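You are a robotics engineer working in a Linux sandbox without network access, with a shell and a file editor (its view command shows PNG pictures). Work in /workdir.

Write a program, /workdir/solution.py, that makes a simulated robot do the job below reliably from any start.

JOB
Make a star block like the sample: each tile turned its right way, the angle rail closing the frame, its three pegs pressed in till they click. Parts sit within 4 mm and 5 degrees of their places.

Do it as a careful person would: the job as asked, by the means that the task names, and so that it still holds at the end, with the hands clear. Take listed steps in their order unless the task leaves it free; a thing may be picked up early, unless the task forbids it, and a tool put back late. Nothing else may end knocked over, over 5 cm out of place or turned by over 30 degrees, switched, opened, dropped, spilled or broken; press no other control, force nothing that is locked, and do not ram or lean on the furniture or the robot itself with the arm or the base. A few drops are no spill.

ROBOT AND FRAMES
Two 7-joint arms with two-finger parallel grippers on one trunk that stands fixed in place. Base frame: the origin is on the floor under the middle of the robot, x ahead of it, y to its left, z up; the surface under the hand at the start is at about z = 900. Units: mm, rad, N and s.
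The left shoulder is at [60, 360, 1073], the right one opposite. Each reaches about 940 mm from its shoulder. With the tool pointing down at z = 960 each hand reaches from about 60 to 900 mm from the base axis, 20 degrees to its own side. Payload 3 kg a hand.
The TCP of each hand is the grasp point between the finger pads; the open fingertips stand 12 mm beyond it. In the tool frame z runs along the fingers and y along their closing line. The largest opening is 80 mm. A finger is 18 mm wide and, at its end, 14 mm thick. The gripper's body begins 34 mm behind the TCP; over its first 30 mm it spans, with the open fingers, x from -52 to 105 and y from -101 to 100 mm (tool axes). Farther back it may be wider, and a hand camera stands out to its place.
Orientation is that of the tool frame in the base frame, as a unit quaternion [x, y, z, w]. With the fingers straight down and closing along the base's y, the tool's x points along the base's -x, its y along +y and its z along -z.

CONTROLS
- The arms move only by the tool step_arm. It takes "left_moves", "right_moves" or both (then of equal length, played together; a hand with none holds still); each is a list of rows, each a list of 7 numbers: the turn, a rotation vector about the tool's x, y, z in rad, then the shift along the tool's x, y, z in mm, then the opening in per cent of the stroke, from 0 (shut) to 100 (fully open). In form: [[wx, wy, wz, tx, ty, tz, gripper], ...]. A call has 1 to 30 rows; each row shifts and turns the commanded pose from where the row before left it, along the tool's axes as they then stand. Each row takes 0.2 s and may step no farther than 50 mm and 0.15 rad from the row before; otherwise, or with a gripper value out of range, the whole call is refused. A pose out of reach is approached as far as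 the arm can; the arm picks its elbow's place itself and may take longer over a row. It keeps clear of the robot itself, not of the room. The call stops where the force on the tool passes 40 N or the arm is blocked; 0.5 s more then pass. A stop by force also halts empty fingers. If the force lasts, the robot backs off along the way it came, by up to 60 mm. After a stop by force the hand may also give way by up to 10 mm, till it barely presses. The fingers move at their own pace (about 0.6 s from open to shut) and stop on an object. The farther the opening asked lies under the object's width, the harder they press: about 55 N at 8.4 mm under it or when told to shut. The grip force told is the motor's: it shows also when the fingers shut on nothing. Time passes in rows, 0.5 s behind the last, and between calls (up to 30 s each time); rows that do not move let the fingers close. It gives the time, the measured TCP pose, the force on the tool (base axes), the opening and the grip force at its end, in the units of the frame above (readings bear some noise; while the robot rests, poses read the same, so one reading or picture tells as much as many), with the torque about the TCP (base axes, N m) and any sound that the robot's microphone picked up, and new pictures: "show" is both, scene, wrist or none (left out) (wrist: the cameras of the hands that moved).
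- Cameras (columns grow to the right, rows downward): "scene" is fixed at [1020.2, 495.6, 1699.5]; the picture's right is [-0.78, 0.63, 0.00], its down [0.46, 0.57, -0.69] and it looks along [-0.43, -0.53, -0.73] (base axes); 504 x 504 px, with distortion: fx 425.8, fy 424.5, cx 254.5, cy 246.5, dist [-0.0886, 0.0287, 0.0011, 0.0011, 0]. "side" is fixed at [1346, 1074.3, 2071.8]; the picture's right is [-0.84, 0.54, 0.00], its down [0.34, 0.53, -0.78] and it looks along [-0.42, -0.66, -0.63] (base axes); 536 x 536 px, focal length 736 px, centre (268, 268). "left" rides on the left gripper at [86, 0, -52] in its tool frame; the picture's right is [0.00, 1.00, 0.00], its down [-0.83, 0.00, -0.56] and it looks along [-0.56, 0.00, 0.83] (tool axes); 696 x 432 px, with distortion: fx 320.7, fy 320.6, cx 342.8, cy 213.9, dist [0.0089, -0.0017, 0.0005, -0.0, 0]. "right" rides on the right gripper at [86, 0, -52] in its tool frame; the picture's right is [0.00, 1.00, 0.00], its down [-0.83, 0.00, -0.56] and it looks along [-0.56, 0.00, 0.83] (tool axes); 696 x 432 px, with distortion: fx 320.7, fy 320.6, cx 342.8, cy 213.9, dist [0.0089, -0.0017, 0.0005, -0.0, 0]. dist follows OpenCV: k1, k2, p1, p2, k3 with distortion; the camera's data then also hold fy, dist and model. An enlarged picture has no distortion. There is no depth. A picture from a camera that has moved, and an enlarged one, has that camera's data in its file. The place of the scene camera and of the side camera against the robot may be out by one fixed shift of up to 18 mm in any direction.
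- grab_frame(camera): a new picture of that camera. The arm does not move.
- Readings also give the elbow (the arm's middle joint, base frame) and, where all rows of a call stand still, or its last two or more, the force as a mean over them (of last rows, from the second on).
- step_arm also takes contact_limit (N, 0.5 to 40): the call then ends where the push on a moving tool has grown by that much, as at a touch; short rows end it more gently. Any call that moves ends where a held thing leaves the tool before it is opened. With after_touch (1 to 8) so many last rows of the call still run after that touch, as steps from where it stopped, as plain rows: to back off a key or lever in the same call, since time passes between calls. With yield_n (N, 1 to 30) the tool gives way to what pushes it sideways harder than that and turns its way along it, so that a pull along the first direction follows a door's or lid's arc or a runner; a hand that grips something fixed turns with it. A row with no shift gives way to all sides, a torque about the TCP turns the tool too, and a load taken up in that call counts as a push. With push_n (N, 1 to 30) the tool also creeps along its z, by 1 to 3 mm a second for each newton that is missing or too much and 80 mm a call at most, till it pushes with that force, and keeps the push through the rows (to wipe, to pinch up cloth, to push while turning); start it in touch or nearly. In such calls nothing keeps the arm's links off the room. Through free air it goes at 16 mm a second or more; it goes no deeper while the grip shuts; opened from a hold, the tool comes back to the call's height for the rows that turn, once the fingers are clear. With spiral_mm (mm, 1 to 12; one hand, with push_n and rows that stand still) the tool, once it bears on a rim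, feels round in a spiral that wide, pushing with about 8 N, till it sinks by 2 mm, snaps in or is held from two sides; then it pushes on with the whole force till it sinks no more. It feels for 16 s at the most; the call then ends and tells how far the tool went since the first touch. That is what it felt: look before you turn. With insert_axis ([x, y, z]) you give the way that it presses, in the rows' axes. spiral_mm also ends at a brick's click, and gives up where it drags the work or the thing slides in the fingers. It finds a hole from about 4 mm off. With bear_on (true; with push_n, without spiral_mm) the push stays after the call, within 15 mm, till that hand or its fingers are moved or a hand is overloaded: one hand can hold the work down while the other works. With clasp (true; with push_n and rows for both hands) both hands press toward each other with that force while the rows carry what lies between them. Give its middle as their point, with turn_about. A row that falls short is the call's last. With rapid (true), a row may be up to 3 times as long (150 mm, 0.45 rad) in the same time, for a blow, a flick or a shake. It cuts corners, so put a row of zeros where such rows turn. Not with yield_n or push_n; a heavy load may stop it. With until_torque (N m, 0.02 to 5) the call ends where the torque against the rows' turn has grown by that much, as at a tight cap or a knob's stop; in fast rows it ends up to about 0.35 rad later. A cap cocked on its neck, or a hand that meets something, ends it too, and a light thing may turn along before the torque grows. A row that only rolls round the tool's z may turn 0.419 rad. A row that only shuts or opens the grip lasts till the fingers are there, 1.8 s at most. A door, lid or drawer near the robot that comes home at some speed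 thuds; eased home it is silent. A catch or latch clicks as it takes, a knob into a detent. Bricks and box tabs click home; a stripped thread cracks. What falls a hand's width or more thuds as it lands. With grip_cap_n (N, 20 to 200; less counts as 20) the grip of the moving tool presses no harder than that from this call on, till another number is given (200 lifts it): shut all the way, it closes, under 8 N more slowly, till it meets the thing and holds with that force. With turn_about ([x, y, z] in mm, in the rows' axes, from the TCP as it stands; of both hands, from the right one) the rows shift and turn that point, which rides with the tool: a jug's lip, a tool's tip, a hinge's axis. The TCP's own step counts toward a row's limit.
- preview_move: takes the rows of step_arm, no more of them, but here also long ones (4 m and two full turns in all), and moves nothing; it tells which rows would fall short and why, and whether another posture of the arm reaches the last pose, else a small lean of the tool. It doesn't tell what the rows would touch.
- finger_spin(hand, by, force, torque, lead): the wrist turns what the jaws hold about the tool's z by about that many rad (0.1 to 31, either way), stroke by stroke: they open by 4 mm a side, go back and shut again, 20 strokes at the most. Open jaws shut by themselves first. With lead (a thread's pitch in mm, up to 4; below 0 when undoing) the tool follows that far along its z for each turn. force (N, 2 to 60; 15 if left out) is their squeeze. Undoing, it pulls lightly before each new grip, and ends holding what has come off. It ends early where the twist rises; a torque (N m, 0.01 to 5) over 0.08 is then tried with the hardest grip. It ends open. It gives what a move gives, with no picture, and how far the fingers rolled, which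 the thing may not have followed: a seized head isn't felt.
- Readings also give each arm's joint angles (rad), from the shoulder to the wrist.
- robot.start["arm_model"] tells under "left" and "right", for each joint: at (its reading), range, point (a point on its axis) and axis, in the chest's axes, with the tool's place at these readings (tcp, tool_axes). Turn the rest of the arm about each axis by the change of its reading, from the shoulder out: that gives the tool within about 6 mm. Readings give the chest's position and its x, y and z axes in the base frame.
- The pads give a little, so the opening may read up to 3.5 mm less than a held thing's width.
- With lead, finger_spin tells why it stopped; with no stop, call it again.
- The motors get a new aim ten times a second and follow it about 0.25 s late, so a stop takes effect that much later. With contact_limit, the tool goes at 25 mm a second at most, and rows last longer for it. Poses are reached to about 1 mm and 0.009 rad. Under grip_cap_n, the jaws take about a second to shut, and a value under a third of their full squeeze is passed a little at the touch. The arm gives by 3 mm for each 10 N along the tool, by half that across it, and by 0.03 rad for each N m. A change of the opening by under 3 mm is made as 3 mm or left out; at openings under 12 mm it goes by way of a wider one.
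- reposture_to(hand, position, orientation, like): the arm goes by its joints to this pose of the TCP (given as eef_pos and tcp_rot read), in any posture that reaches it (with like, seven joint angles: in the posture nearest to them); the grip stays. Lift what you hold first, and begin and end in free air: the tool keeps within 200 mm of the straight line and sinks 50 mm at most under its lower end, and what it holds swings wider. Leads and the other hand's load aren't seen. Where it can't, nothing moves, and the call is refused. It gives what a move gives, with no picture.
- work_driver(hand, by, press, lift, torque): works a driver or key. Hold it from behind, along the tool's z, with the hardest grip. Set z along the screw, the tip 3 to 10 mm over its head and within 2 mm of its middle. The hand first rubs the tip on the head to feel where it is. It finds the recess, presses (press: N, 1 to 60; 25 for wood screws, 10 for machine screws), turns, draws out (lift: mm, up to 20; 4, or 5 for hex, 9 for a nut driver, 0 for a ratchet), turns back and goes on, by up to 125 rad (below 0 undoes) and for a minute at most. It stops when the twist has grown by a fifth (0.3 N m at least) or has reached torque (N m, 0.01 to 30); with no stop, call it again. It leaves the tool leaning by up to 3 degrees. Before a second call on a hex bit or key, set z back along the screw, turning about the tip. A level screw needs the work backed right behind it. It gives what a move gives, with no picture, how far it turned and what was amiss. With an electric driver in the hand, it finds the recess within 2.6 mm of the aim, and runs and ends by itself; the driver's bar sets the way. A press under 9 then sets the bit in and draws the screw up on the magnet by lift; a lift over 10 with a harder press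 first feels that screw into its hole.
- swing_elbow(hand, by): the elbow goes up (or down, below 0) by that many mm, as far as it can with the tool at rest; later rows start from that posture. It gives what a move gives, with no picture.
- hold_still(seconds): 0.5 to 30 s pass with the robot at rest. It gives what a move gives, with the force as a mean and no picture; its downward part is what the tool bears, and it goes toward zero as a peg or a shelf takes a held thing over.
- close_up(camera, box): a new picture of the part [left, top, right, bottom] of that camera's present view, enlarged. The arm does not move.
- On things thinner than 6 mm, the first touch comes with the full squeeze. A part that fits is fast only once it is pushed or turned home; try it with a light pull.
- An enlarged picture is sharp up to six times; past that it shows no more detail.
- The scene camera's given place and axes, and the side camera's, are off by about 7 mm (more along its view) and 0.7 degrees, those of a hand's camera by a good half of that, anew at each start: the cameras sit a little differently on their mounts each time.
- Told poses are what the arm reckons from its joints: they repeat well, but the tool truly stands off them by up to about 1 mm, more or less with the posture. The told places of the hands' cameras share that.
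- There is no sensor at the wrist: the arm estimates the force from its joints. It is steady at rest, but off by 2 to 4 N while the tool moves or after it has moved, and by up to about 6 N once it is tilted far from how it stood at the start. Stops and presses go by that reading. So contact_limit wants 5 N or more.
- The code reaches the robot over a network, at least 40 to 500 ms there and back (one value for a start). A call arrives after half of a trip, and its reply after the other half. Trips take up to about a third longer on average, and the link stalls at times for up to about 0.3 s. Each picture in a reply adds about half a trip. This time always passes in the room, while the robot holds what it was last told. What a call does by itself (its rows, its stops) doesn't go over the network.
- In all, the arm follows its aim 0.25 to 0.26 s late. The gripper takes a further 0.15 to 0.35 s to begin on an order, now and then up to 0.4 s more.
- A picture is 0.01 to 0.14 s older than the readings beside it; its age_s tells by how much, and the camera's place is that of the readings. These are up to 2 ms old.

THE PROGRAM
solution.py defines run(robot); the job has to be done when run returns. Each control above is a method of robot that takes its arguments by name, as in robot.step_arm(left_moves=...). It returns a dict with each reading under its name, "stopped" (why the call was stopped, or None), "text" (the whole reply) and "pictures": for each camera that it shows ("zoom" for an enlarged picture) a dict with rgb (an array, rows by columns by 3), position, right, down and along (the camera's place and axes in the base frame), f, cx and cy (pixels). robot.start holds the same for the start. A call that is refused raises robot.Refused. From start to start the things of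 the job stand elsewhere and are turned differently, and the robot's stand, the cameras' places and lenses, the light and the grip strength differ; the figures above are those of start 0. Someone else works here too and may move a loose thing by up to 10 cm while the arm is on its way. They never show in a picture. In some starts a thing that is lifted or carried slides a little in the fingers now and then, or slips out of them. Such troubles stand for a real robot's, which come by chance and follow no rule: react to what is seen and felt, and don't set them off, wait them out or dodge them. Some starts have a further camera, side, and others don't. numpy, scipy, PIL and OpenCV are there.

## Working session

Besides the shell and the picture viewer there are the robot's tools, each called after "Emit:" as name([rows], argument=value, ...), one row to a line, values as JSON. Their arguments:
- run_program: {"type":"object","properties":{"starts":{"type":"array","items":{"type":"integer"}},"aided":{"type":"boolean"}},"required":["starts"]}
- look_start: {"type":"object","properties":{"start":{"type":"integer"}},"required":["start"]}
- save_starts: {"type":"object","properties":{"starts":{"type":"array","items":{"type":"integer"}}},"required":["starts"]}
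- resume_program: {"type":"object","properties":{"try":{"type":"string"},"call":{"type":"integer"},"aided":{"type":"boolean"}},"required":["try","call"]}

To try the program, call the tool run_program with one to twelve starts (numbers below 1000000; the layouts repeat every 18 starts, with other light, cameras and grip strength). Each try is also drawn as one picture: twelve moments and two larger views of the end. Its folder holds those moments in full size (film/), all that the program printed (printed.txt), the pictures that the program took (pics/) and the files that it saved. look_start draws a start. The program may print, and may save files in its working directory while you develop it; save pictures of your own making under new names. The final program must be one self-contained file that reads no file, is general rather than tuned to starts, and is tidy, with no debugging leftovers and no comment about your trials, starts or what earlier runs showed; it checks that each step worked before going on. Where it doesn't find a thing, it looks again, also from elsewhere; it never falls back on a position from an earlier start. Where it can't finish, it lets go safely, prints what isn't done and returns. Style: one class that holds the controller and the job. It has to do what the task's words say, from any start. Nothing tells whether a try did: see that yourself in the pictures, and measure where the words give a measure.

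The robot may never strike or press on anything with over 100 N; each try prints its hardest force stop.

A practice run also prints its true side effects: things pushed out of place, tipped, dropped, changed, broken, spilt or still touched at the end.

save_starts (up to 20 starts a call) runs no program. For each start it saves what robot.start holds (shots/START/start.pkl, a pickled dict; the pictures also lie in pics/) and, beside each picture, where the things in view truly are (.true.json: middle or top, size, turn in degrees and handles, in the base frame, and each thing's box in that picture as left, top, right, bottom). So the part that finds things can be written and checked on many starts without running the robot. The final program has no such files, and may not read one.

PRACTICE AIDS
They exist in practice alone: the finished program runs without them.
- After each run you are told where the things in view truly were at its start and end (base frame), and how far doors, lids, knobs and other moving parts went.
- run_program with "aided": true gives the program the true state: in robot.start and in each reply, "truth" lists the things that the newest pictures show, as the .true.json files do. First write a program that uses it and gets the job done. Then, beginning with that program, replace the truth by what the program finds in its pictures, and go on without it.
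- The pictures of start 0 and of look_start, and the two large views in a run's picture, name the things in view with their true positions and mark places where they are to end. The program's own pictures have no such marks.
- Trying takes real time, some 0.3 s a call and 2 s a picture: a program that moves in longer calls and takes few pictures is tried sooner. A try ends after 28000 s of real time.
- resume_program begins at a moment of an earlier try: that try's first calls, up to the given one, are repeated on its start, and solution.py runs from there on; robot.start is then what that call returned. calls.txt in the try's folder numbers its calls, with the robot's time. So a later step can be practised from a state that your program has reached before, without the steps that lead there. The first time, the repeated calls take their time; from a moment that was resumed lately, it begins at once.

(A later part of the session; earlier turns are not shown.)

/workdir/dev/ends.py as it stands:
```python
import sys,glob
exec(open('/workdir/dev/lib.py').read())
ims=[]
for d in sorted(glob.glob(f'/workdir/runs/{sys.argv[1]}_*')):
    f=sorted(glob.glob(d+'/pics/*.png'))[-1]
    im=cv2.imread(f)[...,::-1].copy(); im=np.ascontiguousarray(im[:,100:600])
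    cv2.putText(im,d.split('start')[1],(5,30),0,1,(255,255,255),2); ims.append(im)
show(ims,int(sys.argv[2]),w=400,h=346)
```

Emit:
run_program(starts=[200,201,202,203,204,205,206,207,208,209,210,211])

```text
start 200: the program ran to its end; ended at 784 s after 454 calls; force stops 0; side effects: none; picture: runs/032_start200/film.png
truly, at the start (base frame, mm): tile board middle [665.0, -125.0, 917.0], turned -90.0 degrees; plain tile middle [474.0, -362.0, 908.0], turned -103.0 degrees; triangle tile middle [479.0, -76.0, 908.0], turned 82.0 degrees; triangle tile middle [794.0, 55.0, 911.0], turned 4.0 degrees; plain tile middle [473.0, 86.0, 908.0], turned -177.0 degrees; triangle tile middle [794.0, -346.0, 911.0], turned -90.0 degrees; triangle tile middle [646.0, 55.0, 911.0], turned 2.0 degrees; triangle tile middle [720.0, 55.0, 911.0], turned 91.0 degrees; triangle tile middle [475.0, 16.0, 908.0], turned -85.0 degrees; triangle tile middle [482.0, -138.0, 908.0], turned -7.0 degrees; triangle tile middle [572.0, -346.0, 911.0], turned -178.0 degrees; triangle tile middle [468.0, -282.0, 908.0], turned -92.0 degrees; triangle tile middle [465.0, 179.0, 908.0], turned -172.0 degrees; plain tile middle [646.0, -346.0, 911.0], turned 175.0 degrees; triangle tile middle [509.0, -207.0, 910.0], turned 137.0 degrees; triangle tile middle [720.0, -346.0, 911.0], turned -180.0 degrees
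truly, at the end (base frame, mm): tile board middle [665.0, -125.0, 917.0], turned -90.0 degrees; plain tile middle [605.0, -64.0, 925.0], turned -90.0 degrees; triangle tile middle [727.0, -104.0, 925.0], turned 90.0 degrees; triangle tile middle [605.0, -144.0, 925.0], turned -90.0 degrees; plain tile middle [727.0, -185.0, 925.0], turned 180.0 degrees; triangle tile middle [646.0, -185.0, 925.0], turned 90.0 degrees; triangle tile middle [646.0, -104.0, 925.0], turned 0.0 degrees; triangle tile middle [645.0, -145.0, 925.0], turned 90.0 degrees; triangle tile middle [687.0, -64.0, 925.0], turned -90.0 degrees; triangle tile middle [687.0, -185.0, 925.0], turned 0.0 degrees; triangle tile middle [686.0, -144.0, 925.0], turned 180.0 degrees; triangle tile middle [687.0, -104.0, 925.0], turned -90.0 degrees; triangle tile middle [726.0, -145.0, 925.0], turned 180.0 degrees; plain tile middle [606.0, -185.0, 925.0], turned -91.0 degrees; triangle tile middle [646.0, -64.0, 925.0], turned -180.0 degrees; triangle tile middle [606.0, -104.0, 925.0], turned 0.0 degrees
Done: the tiles are laid like the sample, the rail closes the frame and the pegs are home.

start 201: the program ran to its end; ended at 915 s after 514 calls; force stops 0; side effects: none; picture: runs/032_start201/film.png
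truly, at the start (base frame, mm): tile board middle [665.0, -225.0, 917.0], turned -90.0 degrees; plain tile middle [472.0, -460.0, 908.0], turned -98.0 degrees; triangle tile middle [455.0, -170.0, 908.0], turned 65.0 degrees; triangle tile middle [794.0, -45.0, 911.0], turned 4.0 degrees; plain tile middle [476.0, -20.0, 908.0], turned -172.0 degrees; triangle tile middle [794.0, -446.0, 911.0], turned -90.0 degrees; triangle tile middle [646.0, -45.0, 911.0], turned 2.0 degrees; triangle tile middle [720.0, -45.0, 911.0], turned 91.0 degrees; triangle tile middle [460.0, -93.0, 908.0], turned -103.0 degrees; triangle tile middle [471.0, -239.0, 908.0], turned -11.0 degrees; triangle tile middle [572.0, -446.0, 911.0], turned -178.0 degrees; triangle tile middle [461.0, -401.0, 908.0], turned -84.0 degrees; triangle tile middle [450.0, 57.0, 908.0], turned -146.0 degrees; plain tile middle [646.0, -446.0, 911.0], turned 175.0 degrees; triangle tile middle [474.0, -333.0, 908.0], turned -170.0 degrees; triangle tile middle [720.0, -446.0, 911.0], turned -180.0 degrees
truly, at the end (base frame, mm): tile board middle [666.0, -225.0, 917.0], turned -90.0 degrees; plain tile middle [607.0, -286.0, 925.0], turned -91.0 degrees; triangle tile middle [727.0, -204.0, 925.0], turned 90.0 degrees; triangle tile middle [687.0, -286.0, 925.0], turned 0.0 degrees; plain tile middle [606.0, -164.0, 925.0], turned -180.0 degrees; triangle tile middle [605.0, -205.0, 925.0], turned 0.0 degrees; triangle tile middle [646.0, -205.0, 925.0], turned 0.0 degrees; triangle tile middle [647.0, -245.0, 925.0], turned 90.0 degrees; triangle tile middle [687.0, -164.0, 925.0], turned -90.0 degrees; triangle tile middle [647.0, -285.0, 925.0], turned 89.0 degrees; triangle tile middle [687.0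, -245.0, 925.0], turned 180.0 degrees; triangle tile middle [687.0, -205.0, 925.0], turned -90.0 degrees; triangle tile middle [606.0, -245.0, 925.0], turned -90.0 degrees; plain tile middle [727.0, -285.0, 925.0], turned 180.0 degrees; triangle tile middle [647.0, -165.0, 925.0], turned 180.0 degrees; triangle tile middle [727.0, -245.0, 925.0], turned 180.0 degrees
Done: the tiles are laid like the sample, the rail closes the frame and the pegs are home.

start 202: the program ran to its end; ended at 893 s after 471 calls; force stops 0; side effects: none; picture: runs/032_start202/film.png
truly, at the start (base frame, mm): tile board middle [665.0, -75.0, 917.0], turned -90.0 degrees; plain tile middle [485.0, -334.0, 908.0], turned -78.0 degrees; triangle tile middle [462.0, -16.0, 908.0], turned 90.0 degrees; triangle tile middle [794.0, 105.0, 911.0], turned 4.0 degrees; plain tile middle [475.0, 132.0, 908.0], turned -161.0 degrees; triangle tile middle [794.0, -296.0, 911.0], turned -90.0 degrees; triangle tile middle [646.0, 105.0, 911.0], turned 2.0 degrees; triangle tile middle [720.0, 105.0, 911.0], turned 91.0 degrees; triangle tile middle [471.0, 65.0, 908.0], turned -105.0 degrees; triangle tile middle [473.0, -77.0, 908.0], turned -18.0 degrees; triangle tile middle [572.0, -296.0, 911.0], turned -178.0 degrees; triangle tile middle [456.0, -235.0, 908.0], turned -100.0 degrees; triangle tile middle [452.0, 212.0, 908.0], turned -170.0 degrees; plain tile middle [646.0, -296.0, 911.0], turned 175.0 degrees; triangle tile middle [462.0, -153.0, 908.0], turned 160.0 degrees; triangle tile middle [720.0, -296.0, 911.0], turned -180.0 degrees
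truly, at the end (base frame, mm): tile board middle [666.0, -75.0, 917.0], turned -90.0 degrees; plain tile middle [606.0, -14.0, 925.0], turned 0.0 degrees; triangle tile middle [727.0, -54.0, 925.0], turned 90.0 degrees; triangle tile middle [606.0, -95.0, 925.0], turned -90.0 degrees; plain tile middle [727.0, -134.0, 925.0], turned 180.0 degrees; triangle tile middle [647.0, -136.0, 925.0], turned 90.0 degrees; triangle tile middle [646.0, -54.0, 925.0], turned 0.0 degrees; triangle tile middle [646.0, -95.0, 925.0], turned 90.0 degrees; triangle tile middle [686.0, -14.0, 925.0], turned -90.0 degrees; triangle tile middle [687.0, -135.0, 925.0], turned 0.0 degrees; triangle tile middle [686.0, -94.0, 925.0], turned 180.0 degrees; triangle tile middle [686.0, -54.0, 925.0], turned -90.0 degrees; triangle tile middle [727.0, -94.0, 925.0], turned -180.0 degrees; plain tile middle [607.0, -136.0, 925.0], turned -90.0 degrees; triangle tile middle [646.0, -14.0, 925.0], turned -180.0 degrees; triangle tile middle [606.0, -54.0, 925.0], turned 0.0 degrees
Done: the tiles are laid like the sample, the rail closes the frame and the pegs are home.

start 203: the program ran to its end; ended at 929 s after 489 calls; force stops 0; side effects: none; picture: runs/032_start203/film.png
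truly, at the start (base frame, mm): tile board middle [765.0, -75.0, 917.0], turned -90.0 degrees; plain tile middle [559.0, -350.0, 908.0], turned -116.0 degrees; triangle tile middle [559.0, 0.0, 908.0], turned 90.0 degrees; triangle tile middle [894.0, 105.0, 911.0], turned 4.0 degrees; plain tile middle [567.0, 136.0, 908.0], turned -39.0 degrees; triangle tile middle [894.0, -296.0, 911.0], turned -90.0 degrees; triangle tile middle [746.0, 105.0, 911.0], turned 2.0 degrees; triangle tile middle [820.0, 105.0, 911.0], turned 91.0 degrees; triangle tile middle [579.0, 64.0, 908.0], turned -89.0 degrees; triangle tile middle [558.0, -73.0, 908.0], turned -7.0 degrees; triangle tile middle [672.0, -296.0, 911.0], turned -178.0 degrees; triangle tile middle [553.0, -268.0, 908.0], turned -79.0 degrees; triangle tile middle [567.0, 203.0, 908.0], turned 180.0 degrees; plain tile middle [746.0, -296.0, 911.0], turned 175.0 degrees; triangle tile middle [566.0, -147.0, 908.0], turned 174.0 degrees; triangle tile middle [820.0, -296.0, 911.0], turned -180.0 degrees
truly, at the end (base frame, mm): tile board middle [765.0, -75.0, 917.0], turned -90.0 degrees; plain tile middle [826.0, -135.0, 925.0], turned -90.0 degrees; triangle tile middle [826.0, -54.0, 925.0], turned 90.0 degrees; triangle tile middle [706.0, -54.0, 925.0], turned 0.0 degrees; plain tile middle [706.0, -14.0, 925.0], turned 0.0 degrees; triangle tile middle [706.0, -95.0, 925.0], turned -90.0 degrees; triangle tile middle [746.0, -54.0, 925.0], turned 0.0 degrees; triangle tile middle [746.0, -95.0, 925.0], turned 90.0 degrees; triangle tile middle [786.0, -14.0, 925.0], turned -90.0 degrees; triangle tile middle [786.0, -134.0, 925.0], turned 0.0 degrees; triangle tile middle [786.0, -94.0, 925.0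], turned 180.0 degrees; triangle tile middle [786.0, -54.0, 925.0], turned -90.0 degrees; triangle tile middle [826.0, -94.0, 925.0], turned -180.0 degrees; plain tile middle [706.0, -136.0, 925.0], turned -90.0 degrees; triangle tile middle [746.0, -14.0, 925.0], turned -180.0 degrees; triangle tile middle [746.0, -136.0, 925.0], turned 90.0 degrees
Done: the tiles are laid like the sample, the rail closes the frame and the pegs are home.

start 204: the program ran to its end; ended at 853 s after 457 calls; force stops 0; side effects: none; picture: runs/032_start204/film.png
truly, at the start (base frame, mm): tile board middle [715.0, -225.0, 917.0], turned -90.0 degrees; plain tile middle [508.0, -451.0, 908.0], turned -99.0 degrees; triangle tile middle [508.0, -166.0, 908.0], turned 91.0 degrees; triangle tile middle [844.0, -45.0, 911.0], turned 4.0 degrees; plain tile middle [535.0, -19.0, 908.0], turned 175.0 degrees; triangle tile middle [844.0, -446.0, 911.0], turned -90.0 degrees; triangle tile middle [696.0, -45.0, 911.0], turned 2.0 degrees; triangle tile middle [770.0, -45.0, 911.0], turned 91.0 degrees; triangle tile middle [528.0, -95.0, 908.0], turned -94.0 degrees; triangle tile middle [527.0, -253.0, 908.0], turned -1.0 degrees; triangle tile middle [622.0, -446.0, 911.0], turned -178.0 degrees; triangle tile middle [508.0, -379.0, 908.0], turned -95.0 degrees; triangle tile middle [513.0, 59.0, 908.0], turned 172.0 degrees; plain tile middle [696.0, -446.0, 911.0], turned 175.0 degrees; triangle tile middle [527.0, -316.0, 908.0], turned 180.0 degrees; triangle tile middle [770.0, -446.0, 911.0], turned -180.0 degrees
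truly, at the end (base frame, mm): tile board middle [716.0, -225.0, 917.0], turned -90.0 degrees; plain tile middle [656.0, -285.0, 925.0], turned -90.0 degrees; triangle tile middle [777.0, -204.0, 925.0], turned 90.0 degrees; triangle tile middle [656.0, -245.0, 925.0], turned -90.0 degrees; plain tile middle [656.0, -164.0, 925.0], turned -180.0 degrees; triangle tile middle [656.0, -204.0, 925.0], turned 0.0 degrees; triangle tile middle [697.0, -204.0, 925.0], turned 0.0 degrees; triangle tile middle [696.0, -245.0, 925.0], turned 90.0 degrees; triangle tile middle [737.0, -164.0, 925.0], turned -90.0 degrees; triangle tile middle [737.0, -286.0, 925.0], turned 0.0 degrees; triangle tile middle [737.0, -205.0, 925.0], turned -90.0 degrees; triangle tile middle [737.0, -245.0, 925.0], turned -180.0 degrees; triangle tile middle [696.0, -285.0, 925.0], turned 90.0 degrees; plain tile middle [777.0, -284.0, 925.0], turned 180.0 degrees; triangle tile middle [696.0, -164.0, 925.0], turned -180.0 degrees; triangle tile middle [777.0, -244.0, 925.0], turned 180.0 degrees
Done: the tiles are laid like the sample, the rail closes the frame and the pegs are home.

start 205: the program ran to its end; ended at 844 s after 454 calls; force stops 0; side effects: none; picture: runs/032_start205/film.png
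truly, at the start (base frame, mm): tile board middle [715.0, -175.0, 917.0], turned -90.0 degrees; plain tile middle [503.0, -445.0, 908.0], turned -94.0 degrees; triangle tile middle [531.0, -129.0, 908.0], turned 89.0 degrees; triangle tile middle [844.0, 5.0, 911.0], turned 4.0 degrees; plain tile middle [507.0, 47.0, 908.0], turned -174.0 degrees; triangle tile middle [844.0, -396.0, 911.0], turned -90.0 degrees; triangle tile middle [696.0, 5.0, 911.0], turned 2.0 degrees; triangle tile middle [770.0, 5.0, 911.0], turned 91.0 degrees; triangle tile middle [521.0, -54.0, 908.0], turned -118.0 degrees; triangle tile middle [518.0, -197.0, 908.0], turned 2.0 degrees; triangle tile middle [622.0, -396.0, 911.0], turned -178.0 degrees; triangle tile middle [509.0, -327.0, 908.0], turned -79.0 degrees; triangle tile middle [509.0, 110.0, 908.0], turned -169.0 degrees; plain tile middle [696.0, -396.0, 911.0], turned 175.0 degrees; triangle tile middle [531.0, -255.0, 908.0], turned -180.0 degrees; triangle tile middle [770.0, -396.0, 911.0], turned -180.0 degrees
truly, at the end (base frame, mm): tile board middle [716.0, -175.0, 917.0], turned -90.0 degrees; plain tile middle [777.0, -234.0, 925.0], turned -90.0 degrees; triangle tile middle [777.0, -154.0, 925.0], turned 90.0 degrees; triangle tile middle [656.0, -194.0, 925.0], turned -90.0 degrees; plain tile middle [657.0, -114.0, 925.0], turned -180.0 degrees; triangle tile middle [655.0, -154.0, 925.0], turned 0.0 degrees; triangle tile middle [697.0, -154.0, 925.0], turned 0.0 degrees; triangle tile middle [697.0, -194.0, 925.0], turned 90.0 degrees; triangle tile middle [737.0, -114.0, 925.0], turned -90.0 degrees; triangle tile middle [737.0, -235.0, 925.0], turned 0.0 degrees; triangle tile middle [737.0,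 -194.0, 925.0], turned 180.0 degrees; triangle tile middle [737.0, -154.0, 925.0], turned -90.0 degrees; triangle tile middle [697.0, -234.0, 925.0], turned 90.0 degrees; plain tile middle [657.0, -234.0, 925.0], turned 180.0 degrees; triangle tile middle [697.0, -114.0, 925.0], turned -180.0 degrees; triangle tile middle [777.0, -194.0, 925.0], turned -180.0 degrees
Done: the tiles are laid like the sample, the rail closes the frame and the pegs are home.

start 206: the program ran to its end; ended at 959 s after 460 calls; force stops 0; side effects: none; picture: runs/032_start206/film.png
truly, at the start (base frame, mm): tile board middle [665.0, -175.0, 917.0], turned -90.0 degrees; plain tile middle [485.0, -445.0, 908.0], turned -81.0 degrees; triangle tile middle [475.0, -112.0, 908.0], turned 103.0 degrees; triangle tile middle [794.0, 5.0, 911.0], turned 4.0 degrees; plain tile middle [471.0, 19.0, 908.0], turned 179.0 degrees; triangle tile middle [794.0, -396.0, 911.0], turned -90.0 degrees; triangle tile middle [646.0, 5.0, 911.0], turned 2.0 degrees; triangle tile middle [720.0, 5.0, 911.0], turned 91.0 degrees; triangle tile middle [488.0, -43.0, 908.0], turned -92.0 degrees; triangle tile middle [459.0, -175.0, 908.0], turned 1.0 degrees; triangle tile middle [572.0, -396.0, 911.0], turned -178.0 degrees; triangle tile middle [469.0, -342.0, 908.0], turned -70.0 degrees; triangle tile middle [471.0, 88.0, 908.0], turned 154.0 degrees; plain tile middle [646.0, -396.0, 911.0], turned 175.0 degrees; triangle tile middle [468.0, -253.0, 908.0], turned 125.0 degrees; triangle tile middle [720.0, -396.0, 911.0], turned -180.0 degrees
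truly, at the end (base frame, mm): tile board middle [666.0, -175.0, 917.0], turned -90.0 degrees; plain tile middle [606.0, -114.0, 925.0], turned 0.0 degrees; triangle tile middle [727.0, -154.0, 925.0], turned 90.0 degrees; triangle tile middle [606.0, -194.0, 925.0], turned -90.0 degrees; plain tile middle [727.0, -234.0, 925.0], turned 180.0 degrees; triangle tile middle [605.0, -154.0, 925.0], turned 0.0 degrees; triangle tile middle [646.0, -154.0, 925.0], turned 0.0 degrees; triangle tile middle [647.0, -195.0, 925.0], turned 90.0 degrees; triangle tile middle [686.0, -114.0, 925.0], turned -90.0 degrees; triangle tile middle [687.0, -235.0, 925.0], turned 0.0 degrees; triangle tile middle [687.0, -195.0, 925.0], turned 180.0 degrees; triangle tile middle [687.0, -154.0, 925.0], turned -90.0 degrees; triangle tile middle [646.0, -114.0, 925.0], turned -180.0 degrees; plain tile middle [607.0, -235.0, 925.0], turned 180.0 degrees; triangle tile middle [647.0, -235.0, 925.0], turned 90.0 degrees; triangle tile middle [727.0, -194.0, 925.0], turned -180.0 degrees
Done: the tiles are laid like the sample, the rail closes the frame and the pegs are home.

start 207: the program ran to its end; ended at 867 s after 472 calls; force stops 0; side effects: none; picture: runs/032_start207/film.png
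truly, at the start (base frame, mm): tile board middle [715.0, -125.0, 917.0], turned -90.0 degrees; plain tile middle [527.0, -350.0, 908.0], turned -86.0 degrees; triangle tile middle [527.0, -72.0, 908.0], turned 80.0 degrees; triangle tile middle [844.0, 55.0, 911.0], turned 4.0 degrees; plain tile middle [524.0, 94.0, 908.0], turned -171.0 degrees; triangle tile middle [844.0, -346.0, 911.0], turned -90.0 degrees; triangle tile middle [696.0, 55.0, 911.0], turned 2.0 degrees; triangle tile middle [770.0, 55.0, 911.0], turned 91.0 degrees; triangle tile middle [519.0, 13.0, 908.0], turned -116.0 degrees; triangle tile middle [500.0, -149.0, 908.0], turned -11.0 degrees; triangle tile middle [622.0, -346.0, 911.0], turned -178.0 degrees; triangle tile middle [532.0, -287.0, 908.0], turned -89.0 degrees; triangle tile middle [508.0, 155.0, 908.0], turned -178.0 degrees; plain tile middle [696.0, -346.0, 911.0], turned 175.0 degrees; triangle tile middle [511.0, -215.0, 908.0], turned -180.0 degrees; triangle tile middle [770.0, -346.0, 911.0], turned -180.0 degrees
truly, at the end (base frame, mm): tile board middle [716.0, -125.0, 917.0], turned -90.0 degrees; plain tile middle [777.0, -184.0, 925.0], turned -90.0 degrees; triangle tile middle [777.0, -104.0, 925.0], turned 90.0 degrees; triangle tile middle [656.0, -144.0, 925.0], turned -90.0 degrees; plain tile middle [657.0, -64.0, 925.0], turned 180.0 degrees; triangle tile middle [697.0, -184.0, 925.0], turned 90.0 degrees; triangle tile middle [697.0, -104.0, 925.0], turned 0.0 degrees; triangle tile middle [697.0, -144.0, 925.0], turned 90.0 degrees; triangle tile middle [737.0, -64.0, 925.0], turned -90.0 degrees; triangle tile middle [737.0, -184.0, 925.0], turned 0.0 degrees; triangle tile middle [737.0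, -144.0, 925.0], turned 180.0 degrees; triangle tile middle [737.0, -104.0, 925.0], turned -90.0 degrees; triangle tile middle [777.0, -144.0, 925.0], turned -180.0 degrees; plain tile middle [657.0, -185.0, 925.0], turned -91.0 degrees; triangle tile middle [697.0, -64.0, 925.0], turned 180.0 degrees; triangle tile middle [657.0, -104.0, 925.0], turned 0.0 degrees
Done: the tiles are laid like the sample, the rail closes the frame and the pegs are home.

start 208: the program ran to its end; ended at 795 s after 455 calls; force stops 0; side effects: none; picture: runs/032_start208/film.png
truly, at the start (base frame, mm): tile board middle [665.0, -75.0, 917.0], turned -90.0 degrees; plain tile middle [465.0, -334.0, 908.0], turned -79.0 degrees; triangle tile middle [475.0, -17.0, 908.0], turned 92.0 degrees; triangle tile middle [794.0, 105.0, 911.0], turned 4.0 degrees; plain tile middle [480.0, 120.0, 908.0], turned -167.0 degrees; triangle tile middle [794.0, -296.0, 911.0], turned -90.0 degrees; triangle tile middle [646.0, 105.0, 911.0], turned 2.0 degrees; triangle tile middle [720.0, 105.0, 911.0], turned 91.0 degrees; triangle tile middle [465.0, 44.0, 908.0], turned -84.0 degrees; triangle tile middle [455.0, -87.0, 908.0], turned -14.0 degrees; triangle tile middle [572.0, -296.0, 911.0], turned -178.0 degrees; triangle tile middle [487.0, -273.0, 908.0], turned -94.0 degrees; triangle tile middle [454.0, 203.0, 908.0], turned -163.0 degrees; plain tile middle [646.0, -296.0, 911.0], turned 175.0 degrees; triangle tile middle [475.0, -196.0, 908.0], turned -156.0 degrees; triangle tile middle [720.0, -296.0, 911.0], turned -180.0 degrees
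truly, at the end (base frame, mm): tile board middle [665.0, -73.0, 917.0], turned -90.0 degrees; plain tile middle [605.0, -13.0, 925.0], turned 0.0 degrees; triangle tile middle [726.0, -52.0, 925.0], turned 90.0 degrees; triangle tile middle [605.0, -93.0, 925.0], turned -90.0 degrees; plain tile middle [726.0, -132.0, 925.0], turned 180.0 degrees; triangle tile middle [646.0, -133.0, 925.0], turned 90.0 degrees; triangle tile middle [646.0, -52.0, 925.0], turned 0.0 degrees; triangle tile middle [646.0, -92.0, 925.0], turned 90.0 degrees; triangle tile middle [685.0, -12.0, 925.0], turned -90.0 degrees; triangle tile middle [686.0, -133.0, 925.0], turned 0.0 degrees; triangle tile middle [686.0, -93.0, 925.0], turned 180.0 degrees; triangle tile middle [686.0, -52.0, 925.0], turned -90.0 degrees; triangle tile middle [726.0, -92.0, 925.0], turned -180.0 degrees; plain tile middle [605.0, -133.0, 925.0], turned -90.0 degrees; triangle tile middle [645.0, -12.0, 925.0], turned -180.0 degrees; triangle tile middle [605.0, -53.0, 925.0], turned 0.0 degrees
Done: the tiles are laid like the sample, the rail closes the frame and the pegs are home.

start 209: the program ran to its end; ended at 881 s after 441 calls; force stops 0; side effects: none; picture: runs/032_start209/film.png
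truly, at the start (base frame, mm): tile board middle [665.0, -175.0, 917.0], turned -90.0 degrees; plain tile middle [470.0, -418.0, 908.0], turned -81.0 degrees; triangle tile middle [456.0, -104.0, 908.0], turned 89.0 degrees; triangle tile middle [794.0, 5.0, 911.0], turned 4.0 degrees; plain tile middle [466.0, 33.0, 908.0], turned 25.0 degrees; triangle tile middle [794.0, -396.0, 911.0], turned -90.0 degrees; triangle tile middle [646.0, 5.0, 911.0], turned 2.0 degrees; triangle tile middle [720.0, 5.0, 911.0], turned 91.0 degrees; triangle tile middle [488.0, -43.0, 908.0], turned -92.0 degrees; triangle tile middle [470.0, -172.0, 908.0], turned -3.0 degrees; triangle tile middle [572.0, -396.0, 911.0], turned -178.0 degrees; triangle tile middle [477.0, -349.0, 908.0], turned -91.0 degrees; triangle tile middle [480.0, 95.0, 908.0], turned 178.0 degrees; plain tile middle [646.0, -396.0, 911.0], turned 175.0 degrees; triangle tile middle [473.0, -237.0, 908.0], turned 173.0 degrees; triangle tile middle [720.0, -396.0, 911.0], turned -180.0 degrees
truly, at the end (base frame, mm): tile board middle [666.0, -175.0, 917.0], turned -90.0 degrees; plain tile middle [607.0, -235.0, 925.0], turned -91.0 degrees; triangle tile middle [726.0, -154.0, 925.0], turned 90.0 degrees; triangle tile middle [606.0, -194.0, 925.0], turned -90.0 degrees; plain tile middle [605.0, -114.0, 925.0], turned 0.0 degrees; triangle tile middle [605.0, -154.0, 925.0], turned 0.0 degrees; triangle tile middle [646.0, -154.0, 925.0], turned 0.0 degrees; triangle tile middle [646.0, -194.0, 925.0], turned 90.0 degrees; triangle tile middle [686.0, -114.0, 925.0], turned -90.0 degrees; triangle tile middle [687.0, -235.0, 925.0], turned 0.0 degrees; triangle tile middle [686.0, -195.0,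 925.0], turned -179.0 degrees; triangle tile middle [686.0, -155.0, 925.0], turned -89.0 degrees; triangle tile middle [645.0, -114.0, 925.0], turned 180.0 degrees; plain tile middle [727.0, -234.0, 925.0], turned 180.0 degrees; triangle tile middle [647.0, -235.0, 925.0], turned 89.0 degrees; triangle tile middle [727.0, -194.0, 925.0], turned -180.0 degrees
Done: the tiles are laid like the sample, the rail closes the frame and the pegs are home.

start 210: the program ran to its end; ended at 876 s after 441 calls; force stops 0; side effects: none; picture: runs/032_start210/film.png
truly, at the start (base frame, mm): tile board middle [715.0, -275.0, 917.0], turned -90.0 degrees; plain tile middle [519.0, -534.0, 908.0], turned -72.0 degrees; triangle tile middle [508.0, -233.0, 908.0], turned 87.0 degrees; triangle tile middle [844.0, -95.0, 911.0], turned 4.0 degrees; plain tile middle [533.0, -71.0, 908.0], turned 177.0 degrees; triangle tile middle [844.0, -496.0, 911.0], turned -90.0 degrees; triangle tile middle [696.0, -95.0, 911.0], turned 2.0 degrees; triangle tile middle [770.0, -95.0, 911.0], turned 91.0 degrees; triangle tile middle [522.0, -143.0, 908.0], turned -111.0 degrees; triangle tile middle [533.0, -293.0, 908.0], turned -5.0 degrees; triangle tile middle [622.0, -496.0, 911.0], turned -178.0 degrees; triangle tile middle [507.0, -458.0, 908.0], turned -102.0 degrees; triangle tile middle [524.0, 43.0, 908.0], turned 179.0 degrees; plain tile middle [696.0, -496.0, 911.0], turned 175.0 degrees; triangle tile middle [510.0, -381.0, 908.0], turned -176.0 degrees; triangle tile middle [770.0, -496.0, 911.0], turned -180.0 degrees
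truly, at the end (base frame, mm): tile board middle [716.0, -275.0, 917.0], turned -90.0 degrees; plain tile middle [657.0, -335.0, 925.0], turned -90.0 degrees; triangle tile middle [777.0, -254.0, 925.0], turned 90.0 degrees; triangle tile middle [656.0, -294.0, 925.0], turned -90.0 degrees; plain tile middle [777.0, -334.0, 925.0], turned -180.0 degrees; triangle tile middle [736.0, -214.0, 925.0], turned -90.0 degrees; triangle tile middle [697.0, -254.0, 925.0], turned 1.0 degrees; triangle tile middle [697.0, -294.0, 925.0], turned 90.0 degrees; triangle tile middle [656.0, -254.0, 925.0], turned 0.0 degrees; triangle tile middle [737.0, -335.0, 925.0], turned 0.0 degrees; triangle tile middle [737.0, -294.0, 925.0], turned -180.0 degrees; triangle tile middle [737.0, -254.0, 925.0], turned -90.0 degrees; triangle tile middle [696.0, -214.0, 925.0], turned -180.0 degrees; plain tile middle [656.0, -214.0, 925.0], turned -179.0 degrees; triangle tile middle [697.0, -335.0, 925.0], turned 90.0 degrees; triangle tile middle [777.0, -294.0, 925.0], turned -180.0 degrees
Done: the tiles are laid like the sample, the rail closes the frame and the pegs are home.

start 211: the program ran to its end; ended at 829 s after 463 calls; force stops 0; side effects: none; picture: runs/032_start211/film.png
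truly, at the start (base frame, mm): tile board middle [765.0, -175.0, 917.0], turned -90.0 degrees; plain tile middle [573.0, -425.0, 908.0], turned -109.0 degrees; triangle tile middle [557.0, -128.0, 908.0], turned 89.0 degrees; triangle tile middle [894.0, 5.0, 911.0], turned 4.0 degrees; plain tile middle [582.0, 40.0, 908.0], turned -175.0 degrees; triangle tile middle [894.0, -396.0, 911.0], turned -90.0 degrees; triangle tile middle [746.0, 5.0, 911.0], turned 2.0 degrees; triangle tile middle [820.0, 5.0, 911.0], turned 91.0 degrees; triangle tile middle [584.0, -46.0, 908.0], turned -87.0 degrees; triangle tile middle [552.0, -194.0, 908.0], turned -9.0 degrees; triangle tile middle [672.0, -396.0, 911.0], turned -178.0 degrees; triangle tile middle [576.0, -341.0, 908.0], turned -102.0 degrees; triangle tile middle [556.0, 113.0, 908.0], turned -175.0 degrees; plain tile middle [746.0, -396.0, 911.0], turned 175.0 degrees; triangle tile middle [582.0, -264.0, 908.0], turned -179.0 degrees; triangle tile middle [820.0, -396.0, 911.0], turned -180.0 degrees
truly, at the end (base frame, mm): tile board middle [765.0, -175.0, 917.0], turned -90.0 degrees; plain tile middle [707.0, -236.0, 925.0], turned -90.0 degrees; triangle tile middle [827.0, -154.0, 925.0], turned 90.0 degrees; triangle tile middle [705.0, -155.0, 925.0], turned 0.0 degrees; plain tile middle [705.0, -115.0, 925.0], turned 180.0 degrees; triangle tile middle [705.0, -195.0, 925.0], turned -90.0 degrees; triangle tile middle [746.0, -154.0, 925.0], turned 0.0 degrees; triangle tile middle [746.0, -194.0, 925.0], turned 90.0 degrees; triangle tile middle [786.0, -114.0, 925.0], turned -90.0 degrees; triangle tile middle [787.0, -235.0, 925.0], turned 0.0 degrees; triangle tile middle [786.0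, -195.0, 925.0], turned 180.0 degrees; triangle tile middle [786.0, -155.0, 925.0], turned -90.0 degrees; triangle tile middle [747.0, -235.0, 925.0], turned 90.0 degrees; plain tile middle [827.0, -235.0, 925.0], turned -180.0 degrees; triangle tile middle [746.0, -114.0, 925.0], turned -180.0 degrees; triangle tile middle [827.0, -194.0, 925.0], turned -180.0 degrees
Done: the tiles are laid like the sample, the rail closes the frame and the pegs are home.
```

```bash
cd /workdir; python3 dev/ends.py 032 4; ls runs/032_start200; for d in runs/032_*; do echo $d $(wc -l < $d/calls.txt) $(ls $d/pics/*.png | wc -l) snaps $(grep -ci "snap" $d/calls.txt) left $(grep -ci "left the tool" $d/calls.txt); done; awk '{$1="";$2="";print}' runs/032_start201/calls.txt | cut -c1-90 | sort | uniq -c | sort -rn | head
```

```text
calls.txt
film
film.png
pics
printed.txt
solution.py
runs/032_start200 454 92 snaps 0 left 0
runs/032_start201 514 112 snaps 0 left 0
runs/032_start202 471 93 snaps 0 left 0
runs/032_start203 489 97 snaps 0 left 0
runs/032_start204 457 95 snaps 0 left 0
runs/032_start205 454 94 snaps 0 left 0
runs/032_start206 460 95 snaps 0 left 0
runs/032_start207 472 97 snaps 0 left 0
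runs/032_start208 455 93 snaps 0 left 0
runs/032_start209 441 91 snaps 0 left 0
runs/032_start210 441 91 snaps 0 left 0
runs/032_start211 463 92 snaps 0 left 0
    405   s step_arm
     60   s close_up
     48   s grab_frame
      1   s reposture_to
```

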